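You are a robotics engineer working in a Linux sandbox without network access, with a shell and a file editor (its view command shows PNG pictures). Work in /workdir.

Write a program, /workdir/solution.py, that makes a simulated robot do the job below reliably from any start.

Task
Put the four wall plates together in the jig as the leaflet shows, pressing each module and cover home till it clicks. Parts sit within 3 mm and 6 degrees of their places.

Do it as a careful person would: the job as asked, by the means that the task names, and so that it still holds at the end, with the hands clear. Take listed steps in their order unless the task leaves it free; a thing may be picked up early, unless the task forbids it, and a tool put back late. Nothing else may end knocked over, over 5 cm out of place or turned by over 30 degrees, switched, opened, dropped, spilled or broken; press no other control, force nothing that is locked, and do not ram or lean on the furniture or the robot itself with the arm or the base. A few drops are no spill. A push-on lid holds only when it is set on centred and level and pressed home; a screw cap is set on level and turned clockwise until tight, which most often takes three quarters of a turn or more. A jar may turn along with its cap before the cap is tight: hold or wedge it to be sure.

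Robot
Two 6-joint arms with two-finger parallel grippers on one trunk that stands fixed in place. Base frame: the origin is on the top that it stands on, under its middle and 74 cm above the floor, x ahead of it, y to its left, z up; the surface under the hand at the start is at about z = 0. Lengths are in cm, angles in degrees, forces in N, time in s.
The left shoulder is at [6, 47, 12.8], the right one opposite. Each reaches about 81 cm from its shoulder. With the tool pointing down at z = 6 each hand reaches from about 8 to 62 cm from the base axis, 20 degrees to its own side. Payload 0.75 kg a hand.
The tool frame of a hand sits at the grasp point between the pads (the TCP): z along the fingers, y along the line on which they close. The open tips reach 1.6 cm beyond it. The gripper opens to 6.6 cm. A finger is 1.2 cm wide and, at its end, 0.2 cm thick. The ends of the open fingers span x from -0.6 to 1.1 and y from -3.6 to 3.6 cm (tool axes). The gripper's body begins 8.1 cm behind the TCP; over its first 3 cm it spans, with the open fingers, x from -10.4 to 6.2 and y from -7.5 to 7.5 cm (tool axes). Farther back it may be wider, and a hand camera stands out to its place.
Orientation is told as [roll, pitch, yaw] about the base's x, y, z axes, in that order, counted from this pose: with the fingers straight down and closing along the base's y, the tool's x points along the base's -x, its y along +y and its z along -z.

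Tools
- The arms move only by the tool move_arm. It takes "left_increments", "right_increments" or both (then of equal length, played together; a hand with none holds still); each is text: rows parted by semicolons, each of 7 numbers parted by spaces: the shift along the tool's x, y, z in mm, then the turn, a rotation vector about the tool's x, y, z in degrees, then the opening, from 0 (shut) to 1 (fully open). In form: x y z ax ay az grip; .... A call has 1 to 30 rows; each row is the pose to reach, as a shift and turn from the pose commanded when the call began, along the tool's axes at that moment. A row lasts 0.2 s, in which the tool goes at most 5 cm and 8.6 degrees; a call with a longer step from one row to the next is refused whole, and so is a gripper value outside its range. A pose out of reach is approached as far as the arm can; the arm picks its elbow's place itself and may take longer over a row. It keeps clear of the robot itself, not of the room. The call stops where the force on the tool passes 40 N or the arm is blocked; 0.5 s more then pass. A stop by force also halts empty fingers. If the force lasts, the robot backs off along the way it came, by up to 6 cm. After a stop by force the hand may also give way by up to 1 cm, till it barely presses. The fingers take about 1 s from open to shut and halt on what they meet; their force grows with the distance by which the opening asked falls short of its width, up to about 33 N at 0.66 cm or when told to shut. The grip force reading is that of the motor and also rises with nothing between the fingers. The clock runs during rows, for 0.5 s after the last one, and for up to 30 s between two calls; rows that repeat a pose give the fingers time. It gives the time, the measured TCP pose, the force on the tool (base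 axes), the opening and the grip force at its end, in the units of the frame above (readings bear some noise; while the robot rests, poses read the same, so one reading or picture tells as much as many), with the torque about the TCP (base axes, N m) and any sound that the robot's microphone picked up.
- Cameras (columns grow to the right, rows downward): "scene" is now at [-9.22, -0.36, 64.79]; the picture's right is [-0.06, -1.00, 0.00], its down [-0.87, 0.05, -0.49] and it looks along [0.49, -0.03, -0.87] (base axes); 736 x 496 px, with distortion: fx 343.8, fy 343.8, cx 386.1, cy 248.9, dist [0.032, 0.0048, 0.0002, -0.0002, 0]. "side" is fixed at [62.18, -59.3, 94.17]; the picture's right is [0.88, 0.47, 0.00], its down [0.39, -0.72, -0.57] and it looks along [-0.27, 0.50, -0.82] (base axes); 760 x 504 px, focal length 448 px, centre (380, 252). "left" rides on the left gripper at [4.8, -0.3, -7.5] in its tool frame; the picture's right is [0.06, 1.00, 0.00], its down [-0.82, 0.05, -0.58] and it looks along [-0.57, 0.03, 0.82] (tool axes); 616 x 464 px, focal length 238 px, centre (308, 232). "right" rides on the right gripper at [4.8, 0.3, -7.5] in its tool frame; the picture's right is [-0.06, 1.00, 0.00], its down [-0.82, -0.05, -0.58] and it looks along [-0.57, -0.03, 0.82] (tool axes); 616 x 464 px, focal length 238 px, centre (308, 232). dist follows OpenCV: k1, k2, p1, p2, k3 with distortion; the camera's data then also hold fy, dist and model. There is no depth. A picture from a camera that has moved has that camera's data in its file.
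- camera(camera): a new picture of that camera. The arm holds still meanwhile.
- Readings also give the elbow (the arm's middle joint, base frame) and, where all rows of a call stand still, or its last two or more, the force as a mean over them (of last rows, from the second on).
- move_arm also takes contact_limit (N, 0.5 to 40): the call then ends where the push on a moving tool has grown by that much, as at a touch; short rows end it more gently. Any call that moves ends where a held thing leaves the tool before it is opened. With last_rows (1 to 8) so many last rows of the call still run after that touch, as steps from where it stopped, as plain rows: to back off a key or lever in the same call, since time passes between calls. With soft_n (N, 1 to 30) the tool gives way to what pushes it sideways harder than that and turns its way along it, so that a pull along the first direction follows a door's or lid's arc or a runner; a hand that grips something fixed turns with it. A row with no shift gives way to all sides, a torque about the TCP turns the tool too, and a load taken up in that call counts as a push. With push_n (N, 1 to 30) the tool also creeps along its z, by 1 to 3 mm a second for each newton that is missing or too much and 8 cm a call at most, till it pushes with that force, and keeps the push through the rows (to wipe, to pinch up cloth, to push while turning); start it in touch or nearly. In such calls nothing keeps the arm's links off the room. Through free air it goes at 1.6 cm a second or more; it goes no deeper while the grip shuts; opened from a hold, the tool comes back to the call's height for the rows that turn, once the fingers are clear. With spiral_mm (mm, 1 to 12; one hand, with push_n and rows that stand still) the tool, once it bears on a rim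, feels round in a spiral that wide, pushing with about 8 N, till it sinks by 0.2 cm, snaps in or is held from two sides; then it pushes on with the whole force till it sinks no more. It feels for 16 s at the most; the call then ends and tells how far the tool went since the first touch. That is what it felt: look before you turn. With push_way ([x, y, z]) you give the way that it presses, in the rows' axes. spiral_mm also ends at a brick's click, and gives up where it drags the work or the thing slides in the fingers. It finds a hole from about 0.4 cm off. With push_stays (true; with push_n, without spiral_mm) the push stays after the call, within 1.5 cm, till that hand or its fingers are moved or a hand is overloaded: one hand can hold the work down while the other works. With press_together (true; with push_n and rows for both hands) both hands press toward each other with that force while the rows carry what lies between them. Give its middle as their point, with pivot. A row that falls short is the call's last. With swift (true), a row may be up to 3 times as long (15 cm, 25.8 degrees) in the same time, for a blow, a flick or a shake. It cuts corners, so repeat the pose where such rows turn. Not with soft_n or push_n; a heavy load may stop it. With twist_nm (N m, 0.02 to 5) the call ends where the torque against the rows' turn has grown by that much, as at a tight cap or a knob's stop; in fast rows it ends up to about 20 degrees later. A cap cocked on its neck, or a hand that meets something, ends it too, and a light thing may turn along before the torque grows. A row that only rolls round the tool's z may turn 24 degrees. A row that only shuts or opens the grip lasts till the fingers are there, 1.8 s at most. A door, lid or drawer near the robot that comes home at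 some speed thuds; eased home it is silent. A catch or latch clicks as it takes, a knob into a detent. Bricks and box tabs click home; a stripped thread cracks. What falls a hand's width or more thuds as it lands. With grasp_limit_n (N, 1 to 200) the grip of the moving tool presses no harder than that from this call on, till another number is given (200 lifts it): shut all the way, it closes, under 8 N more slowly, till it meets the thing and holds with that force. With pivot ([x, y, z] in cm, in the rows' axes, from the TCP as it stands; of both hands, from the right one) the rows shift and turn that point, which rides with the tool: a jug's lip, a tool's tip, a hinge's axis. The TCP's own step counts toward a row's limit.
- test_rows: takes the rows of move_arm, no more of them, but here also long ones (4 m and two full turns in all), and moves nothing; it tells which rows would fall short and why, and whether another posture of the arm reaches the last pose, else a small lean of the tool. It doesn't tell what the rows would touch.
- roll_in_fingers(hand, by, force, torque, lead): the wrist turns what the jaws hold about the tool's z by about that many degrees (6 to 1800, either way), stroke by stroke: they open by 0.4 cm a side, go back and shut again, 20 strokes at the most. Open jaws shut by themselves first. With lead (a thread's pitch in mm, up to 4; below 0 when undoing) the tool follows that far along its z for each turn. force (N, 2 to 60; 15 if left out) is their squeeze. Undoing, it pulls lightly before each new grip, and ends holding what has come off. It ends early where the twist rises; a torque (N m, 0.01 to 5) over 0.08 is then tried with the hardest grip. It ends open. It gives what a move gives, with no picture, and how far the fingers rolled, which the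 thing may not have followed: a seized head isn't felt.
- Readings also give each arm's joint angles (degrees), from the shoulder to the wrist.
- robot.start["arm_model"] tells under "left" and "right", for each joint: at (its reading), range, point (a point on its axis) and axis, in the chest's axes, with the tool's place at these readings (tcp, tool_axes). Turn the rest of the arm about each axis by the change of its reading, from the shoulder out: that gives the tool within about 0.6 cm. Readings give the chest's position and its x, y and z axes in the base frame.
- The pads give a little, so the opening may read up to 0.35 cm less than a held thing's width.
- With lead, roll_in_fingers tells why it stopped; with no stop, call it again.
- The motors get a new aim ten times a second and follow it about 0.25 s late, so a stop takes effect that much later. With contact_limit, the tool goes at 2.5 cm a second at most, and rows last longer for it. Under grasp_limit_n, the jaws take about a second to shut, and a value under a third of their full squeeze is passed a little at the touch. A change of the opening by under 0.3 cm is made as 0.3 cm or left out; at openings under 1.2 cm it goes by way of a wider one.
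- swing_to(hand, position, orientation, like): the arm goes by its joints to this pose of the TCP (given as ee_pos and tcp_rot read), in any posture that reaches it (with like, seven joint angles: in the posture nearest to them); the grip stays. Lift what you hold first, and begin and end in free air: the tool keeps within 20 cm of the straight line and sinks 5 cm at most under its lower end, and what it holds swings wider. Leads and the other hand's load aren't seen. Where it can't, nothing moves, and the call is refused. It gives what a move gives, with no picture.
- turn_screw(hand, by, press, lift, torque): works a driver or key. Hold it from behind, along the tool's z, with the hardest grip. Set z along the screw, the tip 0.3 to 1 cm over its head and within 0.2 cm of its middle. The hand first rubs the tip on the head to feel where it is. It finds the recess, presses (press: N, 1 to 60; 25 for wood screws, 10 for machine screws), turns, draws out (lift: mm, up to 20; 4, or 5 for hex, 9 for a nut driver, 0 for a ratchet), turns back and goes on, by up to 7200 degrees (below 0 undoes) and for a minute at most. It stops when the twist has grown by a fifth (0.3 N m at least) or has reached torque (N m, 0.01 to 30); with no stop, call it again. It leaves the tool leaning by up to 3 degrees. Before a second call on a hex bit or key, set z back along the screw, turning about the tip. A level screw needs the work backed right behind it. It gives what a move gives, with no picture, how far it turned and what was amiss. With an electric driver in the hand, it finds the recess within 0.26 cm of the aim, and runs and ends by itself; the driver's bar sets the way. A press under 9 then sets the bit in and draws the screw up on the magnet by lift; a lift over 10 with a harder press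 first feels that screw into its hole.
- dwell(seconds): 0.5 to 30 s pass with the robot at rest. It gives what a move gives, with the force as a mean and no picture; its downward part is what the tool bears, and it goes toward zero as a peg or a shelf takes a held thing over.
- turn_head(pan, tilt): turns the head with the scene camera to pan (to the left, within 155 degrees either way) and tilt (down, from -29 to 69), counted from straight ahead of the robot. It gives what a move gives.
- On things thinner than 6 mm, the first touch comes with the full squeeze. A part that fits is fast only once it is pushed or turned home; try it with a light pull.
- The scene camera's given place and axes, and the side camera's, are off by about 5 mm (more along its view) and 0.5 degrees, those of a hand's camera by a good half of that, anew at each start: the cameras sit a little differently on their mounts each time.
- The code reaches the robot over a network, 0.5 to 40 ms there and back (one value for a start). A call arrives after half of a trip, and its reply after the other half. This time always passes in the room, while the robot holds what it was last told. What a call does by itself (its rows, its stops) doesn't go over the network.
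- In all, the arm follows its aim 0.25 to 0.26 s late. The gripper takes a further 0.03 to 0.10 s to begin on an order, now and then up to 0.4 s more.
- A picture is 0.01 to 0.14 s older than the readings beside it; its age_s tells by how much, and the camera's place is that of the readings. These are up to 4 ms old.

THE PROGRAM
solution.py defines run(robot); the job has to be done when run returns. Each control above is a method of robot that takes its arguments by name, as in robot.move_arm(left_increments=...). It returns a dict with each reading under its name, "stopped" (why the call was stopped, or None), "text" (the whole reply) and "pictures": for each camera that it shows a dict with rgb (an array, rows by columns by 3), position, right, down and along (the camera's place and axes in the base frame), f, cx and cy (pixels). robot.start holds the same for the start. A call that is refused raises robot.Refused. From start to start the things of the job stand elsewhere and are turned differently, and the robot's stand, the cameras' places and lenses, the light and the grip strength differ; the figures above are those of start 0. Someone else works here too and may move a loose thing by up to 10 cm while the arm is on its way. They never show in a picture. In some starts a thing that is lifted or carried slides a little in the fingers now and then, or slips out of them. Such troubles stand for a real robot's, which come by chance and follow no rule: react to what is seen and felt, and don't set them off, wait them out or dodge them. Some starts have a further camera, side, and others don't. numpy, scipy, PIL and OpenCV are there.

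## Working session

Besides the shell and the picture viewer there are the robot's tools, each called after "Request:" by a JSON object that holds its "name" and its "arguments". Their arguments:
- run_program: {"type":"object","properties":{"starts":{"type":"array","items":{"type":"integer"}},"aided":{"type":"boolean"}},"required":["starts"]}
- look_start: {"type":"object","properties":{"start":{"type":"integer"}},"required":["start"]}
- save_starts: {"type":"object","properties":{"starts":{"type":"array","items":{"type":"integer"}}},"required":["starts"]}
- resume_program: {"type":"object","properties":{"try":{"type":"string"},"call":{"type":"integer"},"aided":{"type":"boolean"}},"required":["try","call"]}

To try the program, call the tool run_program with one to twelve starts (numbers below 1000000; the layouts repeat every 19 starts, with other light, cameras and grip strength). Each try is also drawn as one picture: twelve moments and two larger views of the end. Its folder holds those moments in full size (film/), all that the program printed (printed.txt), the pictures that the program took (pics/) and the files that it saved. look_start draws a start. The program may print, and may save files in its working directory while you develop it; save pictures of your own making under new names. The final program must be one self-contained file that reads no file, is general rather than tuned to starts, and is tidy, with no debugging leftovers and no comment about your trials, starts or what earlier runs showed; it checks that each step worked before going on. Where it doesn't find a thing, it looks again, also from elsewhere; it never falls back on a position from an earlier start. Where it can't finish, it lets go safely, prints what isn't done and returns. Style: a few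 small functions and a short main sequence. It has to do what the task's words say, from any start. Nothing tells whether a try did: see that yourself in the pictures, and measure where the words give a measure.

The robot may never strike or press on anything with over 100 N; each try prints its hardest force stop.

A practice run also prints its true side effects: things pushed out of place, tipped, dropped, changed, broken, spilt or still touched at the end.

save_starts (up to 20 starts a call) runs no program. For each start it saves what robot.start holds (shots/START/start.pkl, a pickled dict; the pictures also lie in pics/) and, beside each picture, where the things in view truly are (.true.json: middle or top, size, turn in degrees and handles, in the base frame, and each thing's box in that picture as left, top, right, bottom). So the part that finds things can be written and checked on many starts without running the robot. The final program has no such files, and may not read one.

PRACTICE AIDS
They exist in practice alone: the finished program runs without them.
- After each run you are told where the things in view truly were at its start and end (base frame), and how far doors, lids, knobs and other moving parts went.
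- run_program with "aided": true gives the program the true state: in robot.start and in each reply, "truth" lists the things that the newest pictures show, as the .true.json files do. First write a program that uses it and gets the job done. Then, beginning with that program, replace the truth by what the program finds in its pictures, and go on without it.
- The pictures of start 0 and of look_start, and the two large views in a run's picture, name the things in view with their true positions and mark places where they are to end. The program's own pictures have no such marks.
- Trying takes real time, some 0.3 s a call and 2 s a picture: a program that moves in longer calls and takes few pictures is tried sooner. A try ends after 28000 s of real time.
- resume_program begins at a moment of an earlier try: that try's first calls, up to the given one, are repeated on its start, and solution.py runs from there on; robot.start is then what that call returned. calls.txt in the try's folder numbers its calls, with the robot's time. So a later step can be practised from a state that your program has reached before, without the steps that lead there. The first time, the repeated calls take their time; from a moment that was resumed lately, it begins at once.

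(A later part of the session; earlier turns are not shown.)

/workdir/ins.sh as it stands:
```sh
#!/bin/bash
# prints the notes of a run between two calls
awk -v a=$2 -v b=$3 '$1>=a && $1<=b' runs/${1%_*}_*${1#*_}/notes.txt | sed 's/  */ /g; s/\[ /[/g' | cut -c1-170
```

Request:
{"name": "run_program", "arguments": {"starts": [1901,1906,1907,1909,1911,1912,1913,1914,1915,1916,1917,1918], "aided": true}}

```text
start 1901: the program ran to its end; ended at 1486 s after 955 calls; force stops 0; side effects: none; picture: runs/010_start1901/film.png
truly, at the start (base frame, cm): grey module frame middle [20.1, 25.5, 1.0], turned -1.0 degrees; orange module frame middle [46.5, 23.5, 1.0], turned -92.0 degrees; teal module frame middle [31.5, 27.1, 1.0], turned -95.0 degrees; purple module frame middle [35.0, 37.4, 1.0], turned -10.0 degrees; white switch module middle [44.7, 8.7, 1.1], turned -147.0 degrees; red bell module middle [43.6, 2.1, 1.1], turned -26.0 degrees; white switch module middle [17.1, 8.2, 1.1], turned -169.0 degrees; white cover plate middle [41.8, -37.2, 1.8], turned -90.0 degrees; yellow dimmer module middle [45.0, -10.1, 1.1], turned -90.0 degrees; black socket module middle [38.6, -27.0, 1.1], turned 33.0 degrees; yellow dimmer module middle [25.5, -28.4, 1.1], turned -124.0 degrees; green cover plate middle [13.9, -26.3, 0.6], turned -94.0 degrees; black socket module middle [43.6, 15.5, 1.1], turned -4.0 degrees; white switch module middle [32.2, 16.2, 1.1], turned -137.0 degrees; black socket module middle [49.7, 41.3, 1.1], turned 17.0 degrees; blue cover plate middle [46.5, -45.7, 1.8], turned -90.0 degrees
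truly, at the end (base frame, cm): grey module frame middle [30.1, 6.2, 2.2], turned -90.0 degrees; orange module frame middle [30.0, -2.2, 2.2], turned -90.0 degrees; teal module frame middle [30.1, -10.8, 2.2], turned -90.0 degrees; purple module frame middle [29.9, -19.2, 2.2], turned 90.0 degrees; white switch module middle [27.6, -19.2, 2.8], turned -90.0 degrees; red bell module middle [30.1, 6.1, 2.8], turned -90.0 degrees; white switch module middle [27.8, 6.1, 2.8], turned 89.0 degrees; white cover plate middle [30.1, 6.2, 3.1], turned -90.0 degrees; yellow dimmer module middle [32.3, -2.2, 3.1], turned -90.0 degrees; black socket module middle [32.4, -10.8, 2.6], turned 90.0 degrees; yellow dimmer module middle [27.7, -2.1, 3.1], turned -90.0 degrees; green cover plate middle [30.0, -2.2, 3.1], turned 90.0 degrees; black socket module middle [30.0, -2.2, 2.6], turned -90.0 degrees; white switch module middle [32.4, 6.1, 2.8], turned 90.0 degrees; black socket module middle [27.8, -10.8, 2.6], turned 90.0 degrees; blue cover plate middle [30.1, -10.8, 3.1], turned -90.0 degrees
3 prints; Trying again: the fingers did not get round the socket.; Trying again: the fingers did not get round the socket.; All four wall plates are together. | seated 20 calls 955 sim 1486 real 2055 cpu 196

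start 1906: the program ran to its end; ended at 1293 s after 894 calls; force stops 0; side effects: none; picture: runs/010_start1906/film.png
truly, at the start (base frame, cm): grey module frame middle [14.7, 31.5, 1.0], turned 123.0 degrees; orange module frame middle [42.0, 22.8, 1.0], turned 106.0 degrees; teal module frame middle [30.7, 34.6, 1.0], turned 151.0 degrees; purple module frame middle [46.3, 36.1, 1.0], turned 92.0 degrees; white switch module middle [48.4, -19.4, 1.1], turned -29.0 degrees; red bell module middle [41.9, -20.9, 1.1], turned -112.0 degrees; white switch module middle [23.6, 22.0, 1.1], turned 84.0 degrees; white cover plate middle [43.7, -36.3, 1.6], turned 14.0 degrees; yellow dimmer module middle [32.1, 24.5, 1.1], turned -32.0 degrees; black socket module middle [46.8, -6.5, 1.1], turned 68.0 degrees; yellow dimmer module middle [31.5, -23.7, 1.1], turned 179.0 degrees; green cover plate middle [27.2, -33.3, 1.8], turned -96.0 degrees; black socket module middle [30.5, 48.6, 1.1], turned -33.0 degrees; white switch module middle [42.2, 2.7, 1.1], turned -31.0 degrees; black socket module middle [37.3, 44.1, 1.1], turned -162.0 degrees; blue cover plate middle [45.7, -49.0, 1.2], turned -79.0 degrees
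truly, at the end (base frame, cm): grey module frame middle [30.1, 11.3, 2.2], turned 90.0 degrees; orange module frame middle [30.1, 2.8, 2.2], turned 90.0 degrees; teal module frame middle [30.1, -5.7, 2.2], turned -90.0 degrees; purple module frame middle [30.1, -14.2, 2.2], turned -90.0 degrees; white switch module middle [27.8, -14.2, 2.8], turned 90.0 degrees; red bell module middle [30.1, 11.3, 2.8], turned -90.0 degrees; white switch module middle [27.8, 11.3, 2.8], turned -90.0 degrees; white cover plate middle [30.1, 11.3, 3.1], turned 90.0 degrees; yellow dimmer module middle [32.4, 2.8, 3.1], turned 90.0 degrees; black socket module middle [32.4, -5.7, 2.6], turned 90.0 degrees; yellow dimmer module middle [27.8, 2.9, 3.1], turned 90.0 degrees; green cover plate middle [30.1, 2.8, 3.1], turned 89.0 degrees; black socket module middle [27.8, -5.6, 2.6], turned 90.0 degrees; white switch module middle [30.1, -5.7, 2.8], turned -90.0 degrees; black socket module middle [30.1, -14.1, 2.6], turned 90.0 degrees; blue cover plate middle [30.1, -5.7, 3.1], turned -90.0 degrees
1 prints; All four wall plates are together. | seated 20 calls 894 sim 1293 real 1765 cpu 91

start 1907: the program ran to its end; ended at 1442 s after 957 calls; force stops 0; side effects: none; picture: runs/010_start1907/film.png
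truly, at the start (base frame, cm): grey module frame middle [12.8, 30.5, 1.0], turned 72.0 degrees; orange module frame middle [38.5, 23.5, 1.0], turned -5.0 degrees; teal module frame middle [24.3, 19.2, 1.0], turned 15.0 degrees; purple module frame middle [37.4, 40.9, 1.0], turned -12.0 degrees; white switch module middle [35.2, -28.5, 1.1], turned -84.0 degrees; red bell module middle [49.4, -23.8, 1.1], turned -92.0 degrees; white switch module middle [42.6, 4.1, 1.1], turned 176.0 degrees; white cover plate middle [46.3, -35.9, 1.8], turned -90.0 degrees; yellow dimmer module middle [41.2, -17.3, 2.0], turned -70.0 degrees; black socket module middle [46.7, -10.7, 1.1], turned 148.0 degrees; yellow dimmer module middle [22.2, -31.0, 1.1], turned 88.0 degrees; green cover plate middle [31.5, -36.5, 1.8], turned -90.0 degrees; black socket module middle [47.2, 21.0, 1.1], turned -87.0 degrees; white switch module middle [49.1, -0.7, 1.1], turned 45.0 degrees; black socket module middle [45.3, 12.1, 1.1], turned -59.0 degrees; blue cover plate middle [46.5, -45.0, 1.8], turned -91.0 degrees
truly, at the end (base frame, cm): grey module frame middle [30.1, 6.3, 2.2], turned 90.0 degrees; orange module frame middle [30.1, -2.2, 2.2], turned 90.0 degrees; teal module frame middle [30.0, -10.7, 2.2], turned -90.0 degrees; purple module frame middle [30.1, -19.2, 2.2], turned -90.0 degrees; white switch module middle [32.4, -19.1, 2.8], turned 90.0 degrees; red bell module middle [30.1, 6.3, 2.8], turned 90.0 degrees; white switch module middle [32.4, 6.2, 2.8], turned 90.0 degrees; white cover plate middle [30.1, 6.3, 3.1], turned 90.0 degrees; yellow dimmer module middle [32.4, -2.2, 3.1], turned 90.0 degrees; black socket module middle [32.3, -10.7, 2.6], turned 90.0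 degrees; yellow dimmer module middle [27.8, -2.2, 3.1], turned 90.0 degrees; green cover plate middle [30.1, -2.2, 3.1], turned -90.0 degrees; black socket module middle [27.7, -10.6, 2.6], turned 90.0 degrees; white switch module middle [27.8, 6.3, 2.8], turned 90.0 degrees; black socket module middle [30.1, -2.2, 2.6], turned 90.0 degrees; blue cover plate middle [30.0, -10.7, 3.1], turned -90.0 degrees
3 prints; Trying again: the teal is not where it was.; Trying again: no hand can take the socket.; All four wall plates are together. | seated 20 calls 957 sim 1442 real 2000 cpu 134

start 1909: the program ran to its end; ended at 1245 s after 836 calls; force stops 0; side effects: none; picture: runs/010_start1909/film.png
truly, at the start (base frame, cm): grey module frame middle [29.1, 39.0, 1.0], turned -22.0 degrees; orange module frame middle [39.6, 27.2, 1.0], turned 150.0 degrees; teal module frame middle [24.0, 29.3, 1.0], turned -92.0 degrees; purple module frame middle [39.6, 41.3, 1.0], turned -5.0 degrees; white switch module middle [45.5, -8.1, 1.7], turned -97.0 degrees; red bell module middle [36.5, -4.8, 1.1], turned -178.0 degrees; white switch module middle [29.5, 20.5, 1.1], turned 69.0 degrees; white cover plate middle [40.7, -29.1, 1.8], turned -85.0 degrees; yellow dimmer module middle [36.8, -20.5, 1.1], turned 75.0 degrees; black socket module middle [40.7, 16.9, 1.1], turned 174.0 degrees; yellow dimmer module middle [35.6, -11.7, 2.0], turned -102.0 degrees; green cover plate middle [9.7, -31.0, 0.6], turned -95.0 degrees; black socket module middle [12.1, 23.8, 1.1], turned 66.0 degrees; white switch module middle [36.9, 1.0, 1.7], turned -107.0 degrees; black socket module middle [36.6, 7.9, 1.1], turned 178.0 degrees; blue cover plate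 middle [38.4, -46.4, 1.2], turned -171.0 degrees
truly, at the end (base frame, cm): grey module frame middle [25.0, 11.2, 2.2], turned 90.0 degrees; orange module frame middle [25.1, 2.7, 2.2], turned -90.0 degrees; teal module frame middle [25.1, -5.7, 2.2], turned 89.0 degrees; purple module frame middle [24.9, -14.2, 2.2], turned 90.0 degrees; white switch module middle [22.6, -14.2, 2.8], turned 90.0 degrees; red bell module middle [25.0, 11.1, 2.8], turned 90.0 degrees; white switch module middle [27.3, 11.1, 2.8], turned -90.0 degrees; white cover plate middle [25.0, 11.2, 3.1], turned -90.0 degrees; yellow dimmer module middle [22.8, 2.6, 3.1], turned -89.0 degrees; black socket module middle [25.1, 2.6, 2.6], turned 90.0 degrees; yellow dimmer module middle [27.4, 2.7, 3.1], turned 89.0 degrees; green cover plate middle [25.1, 2.7, 3.1], turned 90.0 degrees; black socket module middle [22.8, -5.7, 2.6], turned -91.0 degrees; white switch module middle [25.1, -5.7, 2.8], turned 89.0 degrees; black socket module middle [27.4, -5.8, 2.6], turned 89.0 degrees; blue cover plate middle [25.1, -5.7, 3.1], turned -91.0 degrees
1 prints; All four wall plates are together. | seated 20 calls 836 sim 1245 real 1759 cpu 84

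start 1911: the program ran to its end; ended at 1381 s after 955 calls; force stops 0; side effects: none; picture: runs/010_start1911/film.png
truly, at the start (base frame, cm): grey module frame middle [37.2, 45.1, 1.0], turned 139.0 degrees; orange module frame middle [46.3, 23.1, 1.0], turned -97.0 degrees; teal module frame middle [24.4, 24.5, 1.0], turned -16.0 degrees; purple module frame middle [44.7, 32.7, 1.0], turned -84.0 degrees; white switch module middle [24.1, -27.9, 1.1], turned 59.0 degrees; red bell module middle [32.3, -27.8, 1.1], turned 28.0 degrees; white switch module middle [49.9, -20.6, 1.1], turned -92.0 degrees; white cover plate middle [46.6, -35.3, 1.8], turned -94.0 degrees; yellow dimmer module middle [46.7, -10.8, 1.1], turned -131.0 degrees; black socket module middle [35.3, 16.1, 1.1], turned -64.0 degrees; yellow dimmer module middle [43.1, -27.1, 1.1], turned -122.0 degrees; green cover plate middle [31.5, -36.5, 1.8], turned -90.0 degrees; black socket module middle [45.7, 13.8, 1.1], turned 105.0 degrees; white switch module middle [37.2, 23.7, 1.1], turned 82.0 degrees; black socket module middle [50.8, 44.5, 1.1], turned 18.0 degrees; blue cover plate middle [39.4, -50.3, 1.8], turned -138.0 degrees
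truly, at the end (base frame, cm): grey module frame middle [30.1, 6.3, 2.2], turned 90.0 degrees; orange module frame middle [30.1, -2.2, 2.2], turned -90.0 degrees; teal module frame middle [30.0, -10.8, 2.2], turned 90.0 degrees; purple module frame middle [30.1, -19.2, 2.2], turned -90.0 degrees; white switch module middle [32.4, -19.1, 2.8], turned 90.0 degrees; red bell module middle [30.1, 6.3, 2.8], turned 90.0 degrees; white switch module middle [30.0, -10.7, 2.8], turned -90.0 degrees; white cover plate middle [30.1, 6.3, 3.1], turned -90.0 degrees; yellow dimmer module middle [32.4, -2.2, 3.1], turned 90.0 degrees; black socket module middle [30.1, -2.2, 2.6], turned 90.0 degrees; yellow dimmer module middle [27.8, -2.2, 3.1], turned -89.0 degrees; green cover plate middle [30.1, -2.2, 3.1], turned -90.0 degrees; black socket module middle [30.1, -19.1, 2.7], turned 90.0 degrees; white switch module middle [27.8, 6.3, 2.8], turned 90.0 degrees; black socket module middle [27.7, -10.7, 2.6], turned -90.0 degrees; blue cover plate middle [30.0, -10.8, 3.1], turned -90.0 degrees
1 prints; All four wall plates are together. | seated 20 calls 955 sim 1381 real 1887 cpu 97

start 1912: the program ran to its end; ended at 1429 s after 970 calls; force stops 0; side effects: none; picture: runs/010_start1912/film.png
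truly, at the start (base frame, cm): grey module frame middle [30.0, 34.7, 1.0], turned 108.0 degrees; orange module frame middle [43.1, 30.8, 1.0], turned -89.0 degrees; teal module frame middle [10.0, 13.4, 1.0], turned -125.0 degrees; purple module frame middle [37.9, 49.8, 1.0], turned 79.0 degrees; white switch module middle [45.6, 23.4, 1.1], turned -153.0 degrees; red bell module middle [21.7, -17.1, 1.1], turned 68.0 degrees; white switch module middle [49.8, -5.1, 1.1], turned 77.0 degrees; white cover plate middle [46.8, -28.3, 1.8], turned -90.0 degrees; yellow dimmer module middle [39.8, 5.9, 1.1], turned 5.0 degrees; black socket module middle [48.7, 17.0, 1.1], turned 16.0 degrees; yellow dimmer module middle [42.4, -6.0, 1.1], turned -171.0 degrees; green cover plate middle [23.8, -26.1, 1.4], turned -93.0 degrees; black socket module middle [29.7, 25.8, 1.1], turned -66.0 degrees; white switch module middle [42.1, 39.0, 1.1], turned -55.0 degrees; black socket module middle [41.2, 15.7, 1.1], turned -33.0 degrees; blue cover plate middle [40.4, -45.2, 1.2], turned -9.0 degrees
truly, at the end (base frame, cm): grey module frame middle [30.1, 16.3, 2.2], turned -90.0 degrees; orange module frame middle [30.0, 7.8, 2.2], turned 90.0 degrees; teal module frame middle [30.0, -0.8, 2.2], turned -91.0 degrees; purple module frame middle [30.1, -9.2, 2.2], turned -90.0 degrees; white switch module middle [32.4, 16.2, 2.8], turned 90.0 degrees; red bell module middle [30.1, 16.2, 2.8], turned -90.0 degrees; white switch module middle [27.8, -9.1, 2.8], turned -90.0 degrees; white cover plate middle [30.1, 16.3, 3.1], turned 90.0 degrees; yellow dimmer module middle [32.3, 7.8, 3.1], turned 90.0 degrees; black socket module middle [27.7, -0.8, 2.6], turned -91.0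 degrees; yellow dimmer module middle [27.7, 7.8, 3.1], turned 90.0 degrees; green cover plate middle [30.0, 7.8, 3.1], turned -90.0 degrees; black socket module middle [30.0, 7.8, 2.7], turned -90.0 degrees; white switch module middle [27.8, 16.2, 2.8], turned 90.0 degrees; black socket module middle [32.3, -0.8, 2.6], turned 89.0 degrees; blue cover plate middle [30.0, -0.8, 3.1], turned -90.0 degrees
2 prints; Trying again: the socket is not where it was.; All four wall plates are together. | seated 20 calls 970 sim 1429 real 1952 cpu 116

start 1913: the program ran to its end; ended at 1331 s after 910 calls; force stops 0; side effects: none; picture: runs/010_start1913/film.png
truly, at the start (base frame, cm): grey module frame middle [20.5, 40.0, 1.0], turned 142.0 degrees; orange module frame middle [46.8, 33.4, 1.0], turned -9.0 degrees; teal module frame middle [26.9, 25.7, 1.0], turned -92.0 degrees; purple module frame middle [32.5, 48.0, 1.0], turned 82.0 degrees; white switch module middle [24.5, -17.7, 1.1], turned 100.0 degrees; red bell module middle [40.4, -9.1, 1.1], turned 83.0 degrees; white switch module middle [49.1, 22.6, 1.1], turned -100.0 degrees; white cover plate middle [34.5, -47.1, 0.6], turned 55.0 degrees; yellow dimmer module middle [47.6, -12.5, 1.1], turned -178.0 degrees; black socket module middle [40.3, 6.9, 1.6], turned -99.0 degrees; yellow dimmer module middle [41.3, 18.5, 1.1], turned 100.0 degrees; green cover plate middle [15.0, -21.4, 0.6], turned -78.0 degrees; black socket module middle [48.8, 15.8, 1.1], turned 141.0 degrees; white switch module middle [46.8, 6.7, 1.1], turned -88.0 degrees; black socket module middle [35.6, 27.4, 1.1], turned -85.0 degrees; blue cover plate middle [46.5, -35.7, 1.8], turned -90.0 degrees
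truly, at the end (base frame, cm): grey module frame middle [30.1, 16.2, 2.2], turned 90.0 degrees; orange module frame middle [30.1, 7.8, 2.2], turned -90.0 degrees; teal module frame middle [30.1, -0.7, 2.2], turned -90.0 degrees; purple module frame middle [30.1, -9.3, 2.2], turned -90.0 degrees; white switch module middle [27.8, -9.4, 2.8], turned -90.0 degrees; red bell module middle [30.1, 16.1, 2.8], turned -90.0 degrees; white switch module middle [27.8, 16.1, 2.8], turned -89.0 degrees; white cover plate middle [30.1, 16.2, 3.1], turned -90.0 degrees; yellow dimmer module middle [27.8, 7.7, 3.1], turned -90.0 degrees; black socket module middle [32.4, -0.8, 2.6], turned 90.0 degrees; yellow dimmer module middle [32.4, 7.8, 3.1], turned -90.0 degrees; green cover plate middle [30.1, 7.8, 3.1], turned 90.0 degrees; black socket module middle [30.1, 7.8, 2.6], turned -90.0 degrees; white switch module middle [32.4, 16.1, 2.8], turned -90.0 degrees; black socket module middle [27.8, -0.8, 2.6], turned -90.0 degrees; blue cover plate middle [30.1, -0.7, 3.1], turned 90.0 degrees
1 prints; All four wall plates are together. | seated 20 calls 910 sim 1331 real 1822 cpu 107

start 1914: the program ran to its end; ended at 903 s after 563 calls; force stops 0; side effects: plate module is still touched; picture: runs/010_start1914/film.png
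truly, at the start (base frame, cm): grey module frame middle [32.3, 44.3, 1.0], turned -92.0 degrees; orange module frame middle [47.0, 24.2, 1.0], turned -90.0 degrees; teal module frame middle [35.7, 18.2, 1.0], turned -152.0 degrees; purple module frame middle [39.3, 34.1, 1.0], turned -28.0 degrees; white switch module middle [49.0, -22.8, 1.1], turned 78.0 degrees; red bell module middle [40.2, -26.0, 1.1], turned 137.0 degrees; white switch module middle [40.9, -17.9, 1.1], turned 108.0 degrees; white cover plate middle [46.5, -36.5, 1.8], turned -90.0 degrees; yellow dimmer module middle [47.7, 13.8, 1.1], turned 87.0 degrees; black socket module middle [13.1, 11.9, 1.1], turned -30.0 degrees; yellow dimmer module middle [17.2, -26.2, 1.1], turned 178.0 degrees; green cover plate middle [29.4, -35.8, 1.8], turned 55.0 degrees; black socket module middle [26.6, 34.7, 1.1], turned -179.0 degrees; white switch module middle [21.9, 25.1, 1.1], turned -5.0 degrees; black socket module middle [47.8, 45.3, 1.1], turned 31.0 degrees; blue cover plate middle [40.0, -50.3, 1.8], turned -49.0 degrees
truly, at the end (base frame, cm): grey module frame middle [30.0, 6.3, 2.2], turned -90.0 degrees; orange module frame middle [29.9, -2.2, 2.2], turned 90.0 degrees; teal module frame middle [30.1, -10.8, 2.2], turned 90.0 degrees; purple module frame middle [30.1, -19.3, 2.2], turned -90.0 degrees; white switch module middle [49.0, -22.8, 1.1], turned 78.0 degrees; red bell module middle [30.0, 6.3, 2.8], turned 90.0 degrees; white switch module middle [32.4, -19.3, 2.9], turned -90.0 degrees; white cover plate middle [46.5, -36.5, 1.8], turned -90.0 degrees; yellow dimmer module middle [32.2, -2.2, 3.1], turned -90.0 degrees; black socket module middle [29.9, -2.2, 2.6], turned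 91.0 degrees; yellow dimmer module middle [17.2, -26.2, 1.1], turned 178.0 degrees; green cover plate middle [29.4, -35.8, 1.8], turned 55.0 degrees; black socket module middle [26.6, 34.7, 1.1], turned -179.0 degrees; white switch module middle [21.9, 25.1, 1.1], turned -5.0 degrees; black socket module middle [47.8, 45.3, 1.1], turned 31.0 degrees; blue cover plate middle [40.0, -50.3, 1.8], turned -49.0 degrees
2 prints; Trying again: the switch is not seen in the fingers.; kwargs)
           ~~~~~~~~~~~~^^^^^^^^^^^^^^^^^^^^^^^^^^^^^^^^^^^^^
ValueError: zero-size array to reduction operation minimum which has no identity
 | seated 10 calls 563 sim 903 real 1250 cpu 99

start 1915: the program ran to its end; ended at 1541 s after 1021 calls; force stops 0; side effects: none; picture: runs/010_start1915/film.png
truly, at the start (base frame, cm): grey module frame middle [27.6, 46.5, 1.0], turned 29.0 degrees; orange module frame middle [42.3, 16.1, 1.0], turned 4.0 degrees; teal module frame middle [15.6, 27.3, 1.0], turned 99.0 degrees; purple module frame middle [39.9, 46.7, 1.0], turned 36.0 degrees; white switch module middle [32.5, -26.8, 1.1], turned -55.0 degrees; red bell module middle [50.1, -20.4, 1.1], turned 84.0 degrees; white switch module middle [48.2, 28.3, 1.1], turned 67.0 degrees; white cover plate middle [46.7, -28.2, 1.8], turned -92.0 degrees; yellow dimmer module middle [45.2, -6.3, 1.1], turned -154.0 degrees; black socket module middle [40.2, 29.6, 1.1], turned 76.0 degrees; yellow dimmer module middle [40.9, 3.6, 1.1], turned -20.0 degrees; green cover plate middle [16.0, -22.4, 0.6], turned -2.0 degrees; black socket module middle [12.4, 5.7, 1.1], turned 142.0 degrees; white switch module middle [21.6, 35.8, 1.1], turned -51.0 degrees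; black socket module middle [50.0, 8.8, 1.1], turned 5.0 degrees; blue cover plate middle [45.2, -40.7, 1.8], turned -99.0 degrees
truly, at the end (base frame, cm): grey module frame middle [30.1, 11.2, 2.2], turned -90.0 degrees; orange module frame middle [30.1, 2.7, 2.2], turned 90.0 degrees; teal module frame middle [30.1, -5.8, 2.2], turned 90.0 degrees; purple module frame middle [30.1, -14.2, 2.2], turned -90.0 degrees; white switch module middle [32.4, -14.2, 2.8], turned 90.0 degrees; red bell module middle [30.1, 11.1, 2.9], turned -90.0 degrees; white switch module middle [27.8, -14.2, 2.8], turned 90.0 degrees; white cover plate middle [30.1, 11.2, 3.1], turned 90.0 degrees; yellow dimmer module middle [27.8, 2.6, 3.1], turned 90.0 degrees; black socket module middle [27.8, -5.8, 2.6], turned 90.0 degrees; yellow dimmer module middle [32.4, 2.7, 3.1], turned -90.0 degrees; green cover plate middle [30.1, 2.7, 3.1], turned 90.0 degrees; black socket module middle [30.1, 2.7, 2.6], turned -89.0 degrees; white switch module middle [27.8, 11.2, 2.8], turned 90.0 degrees; black socket module middle [32.4, -5.8, 2.6], turned 90.0 degrees; blue cover plate middle [30.1, -5.8, 3.1], turned -90.0 degrees
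1 prints; All four wall plates are together. | seated 20 calls 1021 sim 1541 real 2083 cpu 119

start 1916: the program ran to its end; ended at 1391 s after 938 calls; force stops 0; side effects: none; picture: runs/010_start1916/film.png
truly, at the start (base frame, cm): grey module frame middle [24.8, 48.1, 1.0], turned 62.0 degrees; orange module frame middle [45.8, 31.7, 1.0], turned -90.0 degrees; teal module frame middle [32.2, 36.1, 1.0], turned -86.0 degrees; purple module frame middle [37.4, 45.7, 1.0], turned -65.0 degrees; white switch module middle [49.6, -16.0, 1.1], turned -91.0 degrees; red bell module middle [44.9, -1.6, 1.1], turned 90.0 degrees; white switch module middle [13.7, 21.4, 1.1], turned -75.0 degrees; white cover plate middle [45.1, -28.2, 1.8], turned 154.0 degrees; yellow dimmer module middle [48.0, 9.0, 1.1], turned 132.0 degrees; black socket module middle [23.7, 28.2, 1.1], turned 96.0 degrees; yellow dimmer module middle [14.9, -3.4, 1.1], turned 121.0 degrees; green cover plate middle [24.2, -29.8, 1.5], turned -83.0 degrees; black socket module middle [42.2, 23.5, 1.1], turned 27.0 degrees; white switch module middle [43.7, 16.5, 1.1], turned 115.0 degrees; black socket module middle [41.3, 5.7, 1.1], turned 173.0 degrees; blue cover plate middle [45.3, -47.8, 0.6], turned -89.0 degrees
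truly, at the end (base frame, cm): grey module frame middle [30.0, 16.2, 2.2], turned 90.0 degrees; orange module frame middle [30.1, 7.7, 2.2], turned -90.0 degrees; teal module frame middle [30.1, -0.8, 2.2], turned -90.0 degrees; purple module frame middle [30.1, -9.2, 2.2], turned -90.0 degrees; white switch module middle [27.8, -9.2, 2.9], turned -90.0 degrees; red bell module middle [30.0, 16.2, 2.8], turned 89.0 degrees; white switch module middle [27.8, 16.1, 2.8], turned -90.0 degrees; white cover plate middle [30.0, 16.2, 3.1], turned 90.0 degrees; yellow dimmer module middle [32.4, 7.6, 3.1], turned -90.0 degrees; black socket module middle [27.8, -0.8, 2.6], turned -90.0 degrees; yellow dimmer module middle [27.8, 7.6, 3.2], turned -90.0 degrees; green cover plate middle [30.1, 7.7, 3.1], turned -90.0 degrees; black socket module middle [30.1, 7.6, 2.6], turned -90.0 degrees; white switch module middle [32.3, 16.2, 2.8], turned -89.0 degrees; black socket module middle [32.4, -0.8, 2.6], turned -90.0 degrees; blue cover plate middle [30.1, -0.8, 3.1], turned -90.0 degrees
2 prints; Trying again: the bell is not where it was.; All four wall plates are together. | seated 20 calls 938 sim 1391 real 1934 cpu 118

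start 1917: the program ran to its end; ended at 1377 s after 942 calls; force stops 0; side effects: none; picture: runs/010_start1917/film.png
truly, at the start (base frame, cm): grey module frame middle [33.1, 40.7, 1.0], turned -70.0 degrees; orange module frame middle [49.9, 45.7, 1.0], turned 87.0 degrees; teal module frame middle [23.1, 25.1, 1.0], turned -119.0 degrees; purple module frame middle [38.4, 28.2, 1.0], turned -23.0 degrees; white switch module middle [41.9, -6.4, 1.1], turned -85.0 degrees; red bell module middle [46.9, -15.3, 1.1], turned -112.0 degrees; white switch module middle [41.0, 0.1, 1.1], turned -155.0 degrees; white cover plate middle [46.9, -34.9, 1.8], turned -90.0 degrees; yellow dimmer module middle [21.5, -26.6, 1.1], turned 103.0 degrees; black socket module middle [49.0, -1.2, 1.1], turned -6.0 degrees; yellow dimmer module middle [14.8, -32.3, 1.1], turned 178.0 degrees; green cover plate middle [35.6, -32.7, 1.2], turned -14.0 degrees; black socket module middle [49.7, 20.4, 1.1], turned 62.0 degrees; white switch module middle [14.7, 3.8, 1.1], turned -140.0 degrees; black socket module middle [35.1, 16.4, 1.1], turned -90.0 degrees; blue cover plate middle [43.3, -59.9, 0.6], turned 155.0 degrees
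truly, at the end (base frame, cm): grey module frame middle [30.1, 6.2, 2.2], turned -90.0 degrees; orange module frame middle [30.0, -2.2, 2.2], turned 90.0 degrees; teal module frame middle [30.1, -10.8, 2.2], turned -90.0 degrees; purple module frame middle [30.0, -19.2, 2.2], turned 90.0 degrees; white switch module middle [32.3, -19.1, 2.8], turned -90.0 degrees; red bell module middle [30.1, 6.2, 2.9], turned 90.0 degrees; white switch module middle [32.4, 6.2, 2.8], turned 90.0 degrees; white cover plate middle [30.1, 6.2, 3.1], turned 90.0 degrees; yellow dimmer module middle [32.3, -2.1, 3.1], turned -90.0 degrees; black socket module middle [30.0, -19.1, 2.6], turned 90.0 degrees; yellow dimmer module middle [27.7, -2.2, 3.1], turned -90.0 degrees; green cover plate middle [30.0, -2.2, 3.1], turned -90.0 degrees; black socket module middle [27.8, -10.8, 2.7], turned -90.0 degrees; white switch module middle [30.1, -10.8, 2.8], turned -90.0 degrees; black socket module middle [30.0, -2.2, 2.6], turned 90.0 degrees; blue cover plate middle [30.1, -10.8, 3.1], turned -90.0 degrees
1 prints; All four wall plates are together. | seated 20 calls 942 sim 1377 real 1881 cpu 106

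start 1918: the program ran to its end; ended at 1282 s after 857 calls; force stops 0; side effects: none; picture: runs/010_start1918/film.png
truly, at the start (base frame, cm): grey module frame middle [28.6, 36.7, 1.0], turned -125.0 degrees; orange module frame middle [42.1, 16.4, 1.0], turned -26.0 degrees; teal module frame middle [12.1, 15.8, 1.0], turned 146.0 degrees; purple module frame middle [43.0, 42.3, 1.0], turned 46.0 degrees; white switch module middle [47.0, -10.4, 1.7], turned -90.0 degrees; red bell module middle [49.3, -24.4, 1.1], turned 91.0 degrees; white switch module middle [39.8, 5.5, 1.7], turned -91.0 degrees; white cover plate middle [46.0, -33.2, 1.8], turned 109.0 degrees; yellow dimmer module middle [40.8, -5.8, 1.1], turned -40.0 degrees; black socket module middle [12.2, -14.3, 1.1], turned 165.0 degrees; yellow dimmer module middle [41.5, -13.2, 1.1], turned 150.0 degrees; green cover plate middle [27.1, -35.7, 1.8], turned 62.0 degrees; black socket module middle [33.0, 26.5, 1.1], turned 4.0 degrees; white switch module middle [48.1, 5.4, 1.7], turned -88.0 degrees; black socket module middle [41.9, 32.5, 1.1], turned 173.0 degrees; blue cover plate middle [40.6, -57.9, 0.6], turned -27.0 degrees
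truly, at the end (base frame, cm): grey module frame middle [30.0, 6.2, 2.2], turned -90.0 degrees; orange module frame middle [30.1, -2.3, 2.2], turned -90.0 degrees; teal module frame middle [30.1, -10.7, 2.2], turned 90.0 degrees; purple module frame middle [29.9, -19.2, 2.2], turned -90.0 degrees; white switch module middle [32.2, -19.1, 2.8], turned 90.0 degrees; red bell module middle [30.0, 6.2, 2.8], turned -90.0 degrees; white switch module middle [32.3, 6.1, 2.8], turned -90.0 degrees; white cover plate middle [30.0, 6.2, 3.1], turned -90.0 degrees; yellow dimmer module middle [32.4, -2.3, 3.1], turned -90.0 degrees; black socket module middle [30.1, -2.3, 2.6], turned 90.0 degrees; yellow dimmer module middle [27.8, -2.3, 3.1], turned -89.0 degrees; green cover plate middle [30.1, -2.3, 3.1], turned 90.0 degrees; black socket module middle [30.0, -19.1, 2.6], turned 90.0 degrees; white switch module middle [27.7, 6.2, 2.8], turned -90.0 degrees; black socket module middle [27.8, -10.6, 2.7], turned 90.0 degrees; blue cover plate middle [30.1, -10.7, 3.1], turned 90.0 degrees
1 prints; All four wall plates are together. | seated 20 calls 857 sim 1282 real 1798 cpu 128
```

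```bash
cd /workdir; ./ins.sh 010_1914 535 570; grep -A30 EXCEPTION runs/010_start1914/notes.txt | grep -E "File|Error" | cut -c1-120 | tail -12; for s in 1901 1907; do grep -E "PRINT" runs/010_start$s/notes.txt; done
```

```text
535 plan switch [45.21 -10.81 1.14] right cost 0.2 w 4.18 open 5.4 tilt 10 [43. -24.13 0. -0. -0. -90. ] ()
535 done approach 
536 slide right to [45.5 -9.98 3.12] miss [-0.03 0.2 0.27] F [-3.8, -4.1, 0.8]
537 slide right to [45.5 -9.98 3.12] miss [-0.13 -0.07 0.18] F [2.0, 1.6, 0.4]
538 slide right to [45.5 -9.98 3.12] miss [0.02 0.12 -0.04] F [16.4, 15.6, 0.0]
539 slide right to [45.5 -9.98 0.9 ] miss [-0.03 -0.02 0.32] F [2.8, 1.6, 2.5]
540 width 0.0 -> 4.1
541 slide right to [45.49 -9.97 3.97] miss [0.03 -0.05 0.06] F [0.5, 1.7, -5.2]
542 held switch top 5.74 grade 1.67 w 4.1 grasp [1.1 -0.01 0.57 -0.27 -74.91 0.19]
542 done take 
544 travel right to [43. -25.03 5.01] miss [0.08 0.12 -0.16]
545 held switch top 6.36 grade 1.79 w 4.1 grasp [1.09 -0.02 0.57 -0.4 -75.23 0.34]
546 slide right to [43. -25.03 2.51] miss [0.15 0.19 -0.04] F [-1.1, -2.0, 4.1]
547 slide right to [43. -25.03 2.51] miss [0.18 0.14 -0.04] F [7.6, 7.3, -3.6]
548 width 5.4 -> 5.4
549 slide right to [42.82 -25.15 6.05] miss [0.11 0.08 -0.17] F [-0.6, -0.7, -5.1]
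549 done set_down 
550 plan switch [43. -24.13 1.69] right cost 0.0 w 4.18 open 5.4 tilt 0 final ()
551 travel right to [43. -24.13 5.88] miss [-0. -0.04 -0.03]
552 done look_closely 
553 plan switch [42.77 -23.7 1.69] right cost -1.0 w 4.18 open 5.4 tilt 0 final ()
553 done approach 
554 slide right to [42.77 -23.7 4.18] miss [-0.01 0.06 -0.02] F [1.5, 0.4, 3.3]
555 slide right to [42.77 -23.7 2.27] miss [-0.01 0.01 0.11] F [1.5, 0.9, 2.8]
556 width 0.0 -> 4.1
557 slide right to [42.61 -23.79 5.45] miss [-0.02 0.01 -0. ] F [0.4, 0.0, -4.9]
558 held switch top 6.85 grade 1.55 w 4.1 grasp [-0.04 -0. 0.29 0.18 -0.13 -0.06]
558 done take 
559 travel right to [29.86 -10.89 7.18] miss [-0.08 0.04 0.17]
560 held switch top 8.52 grade 0.91 w 4.1 grasp [-0.03 -0.02 0.37 0.18 -1.32 -0.03]
560 seat ('switch', 2, 1) [0.08 -0.13 -0.03 0. 0.01 -0.09]
561 slide right to [29.96 -11.04 5.41] miss [-0.03 0.02 0.12] F [1.5, 0.2, 3.4]
562 SETBACK in look_at_held the switch is not seen in the fingers
562 SETBACK in insert the switch is not seen in the fingers
562 PRINT Trying again: the switch is not seen in the fingers.
562 done free_hand 
563 slide right to [29.99 -11.06 8.29] miss [-0.02 -0.02 -0.01] F [0.4, -0.2, -4.8]
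563 EXCEPTION Traceback (most recent call last):
  File "solution.py", line 1583, in run
  File "solution.py", line 1492, in run
  File "solution.py", line 1568, in fill
  File "solution.py", line 1461, in fill
  File "solution.py", line 1532, in g
  File "solution.py", line 1443, in free_hand
  File "solution.py", line 1532, in g
  File "solution.py", line 1358, in set_down
  File "solution.py", line 1019, in place_for
  File "solution.py", line 1009, in ready_places
523 PRINT Trying again: the fingers did not get round the socket.
545 PRINT Trying again: the fingers did not get round the socket.
955 PRINT All four wall plates are together.
128 PRINT Trying again: the teal is not where it was.
311 PRINT Trying again: no hand can take the socket.
957 PRINT All four wall plates are together.
```

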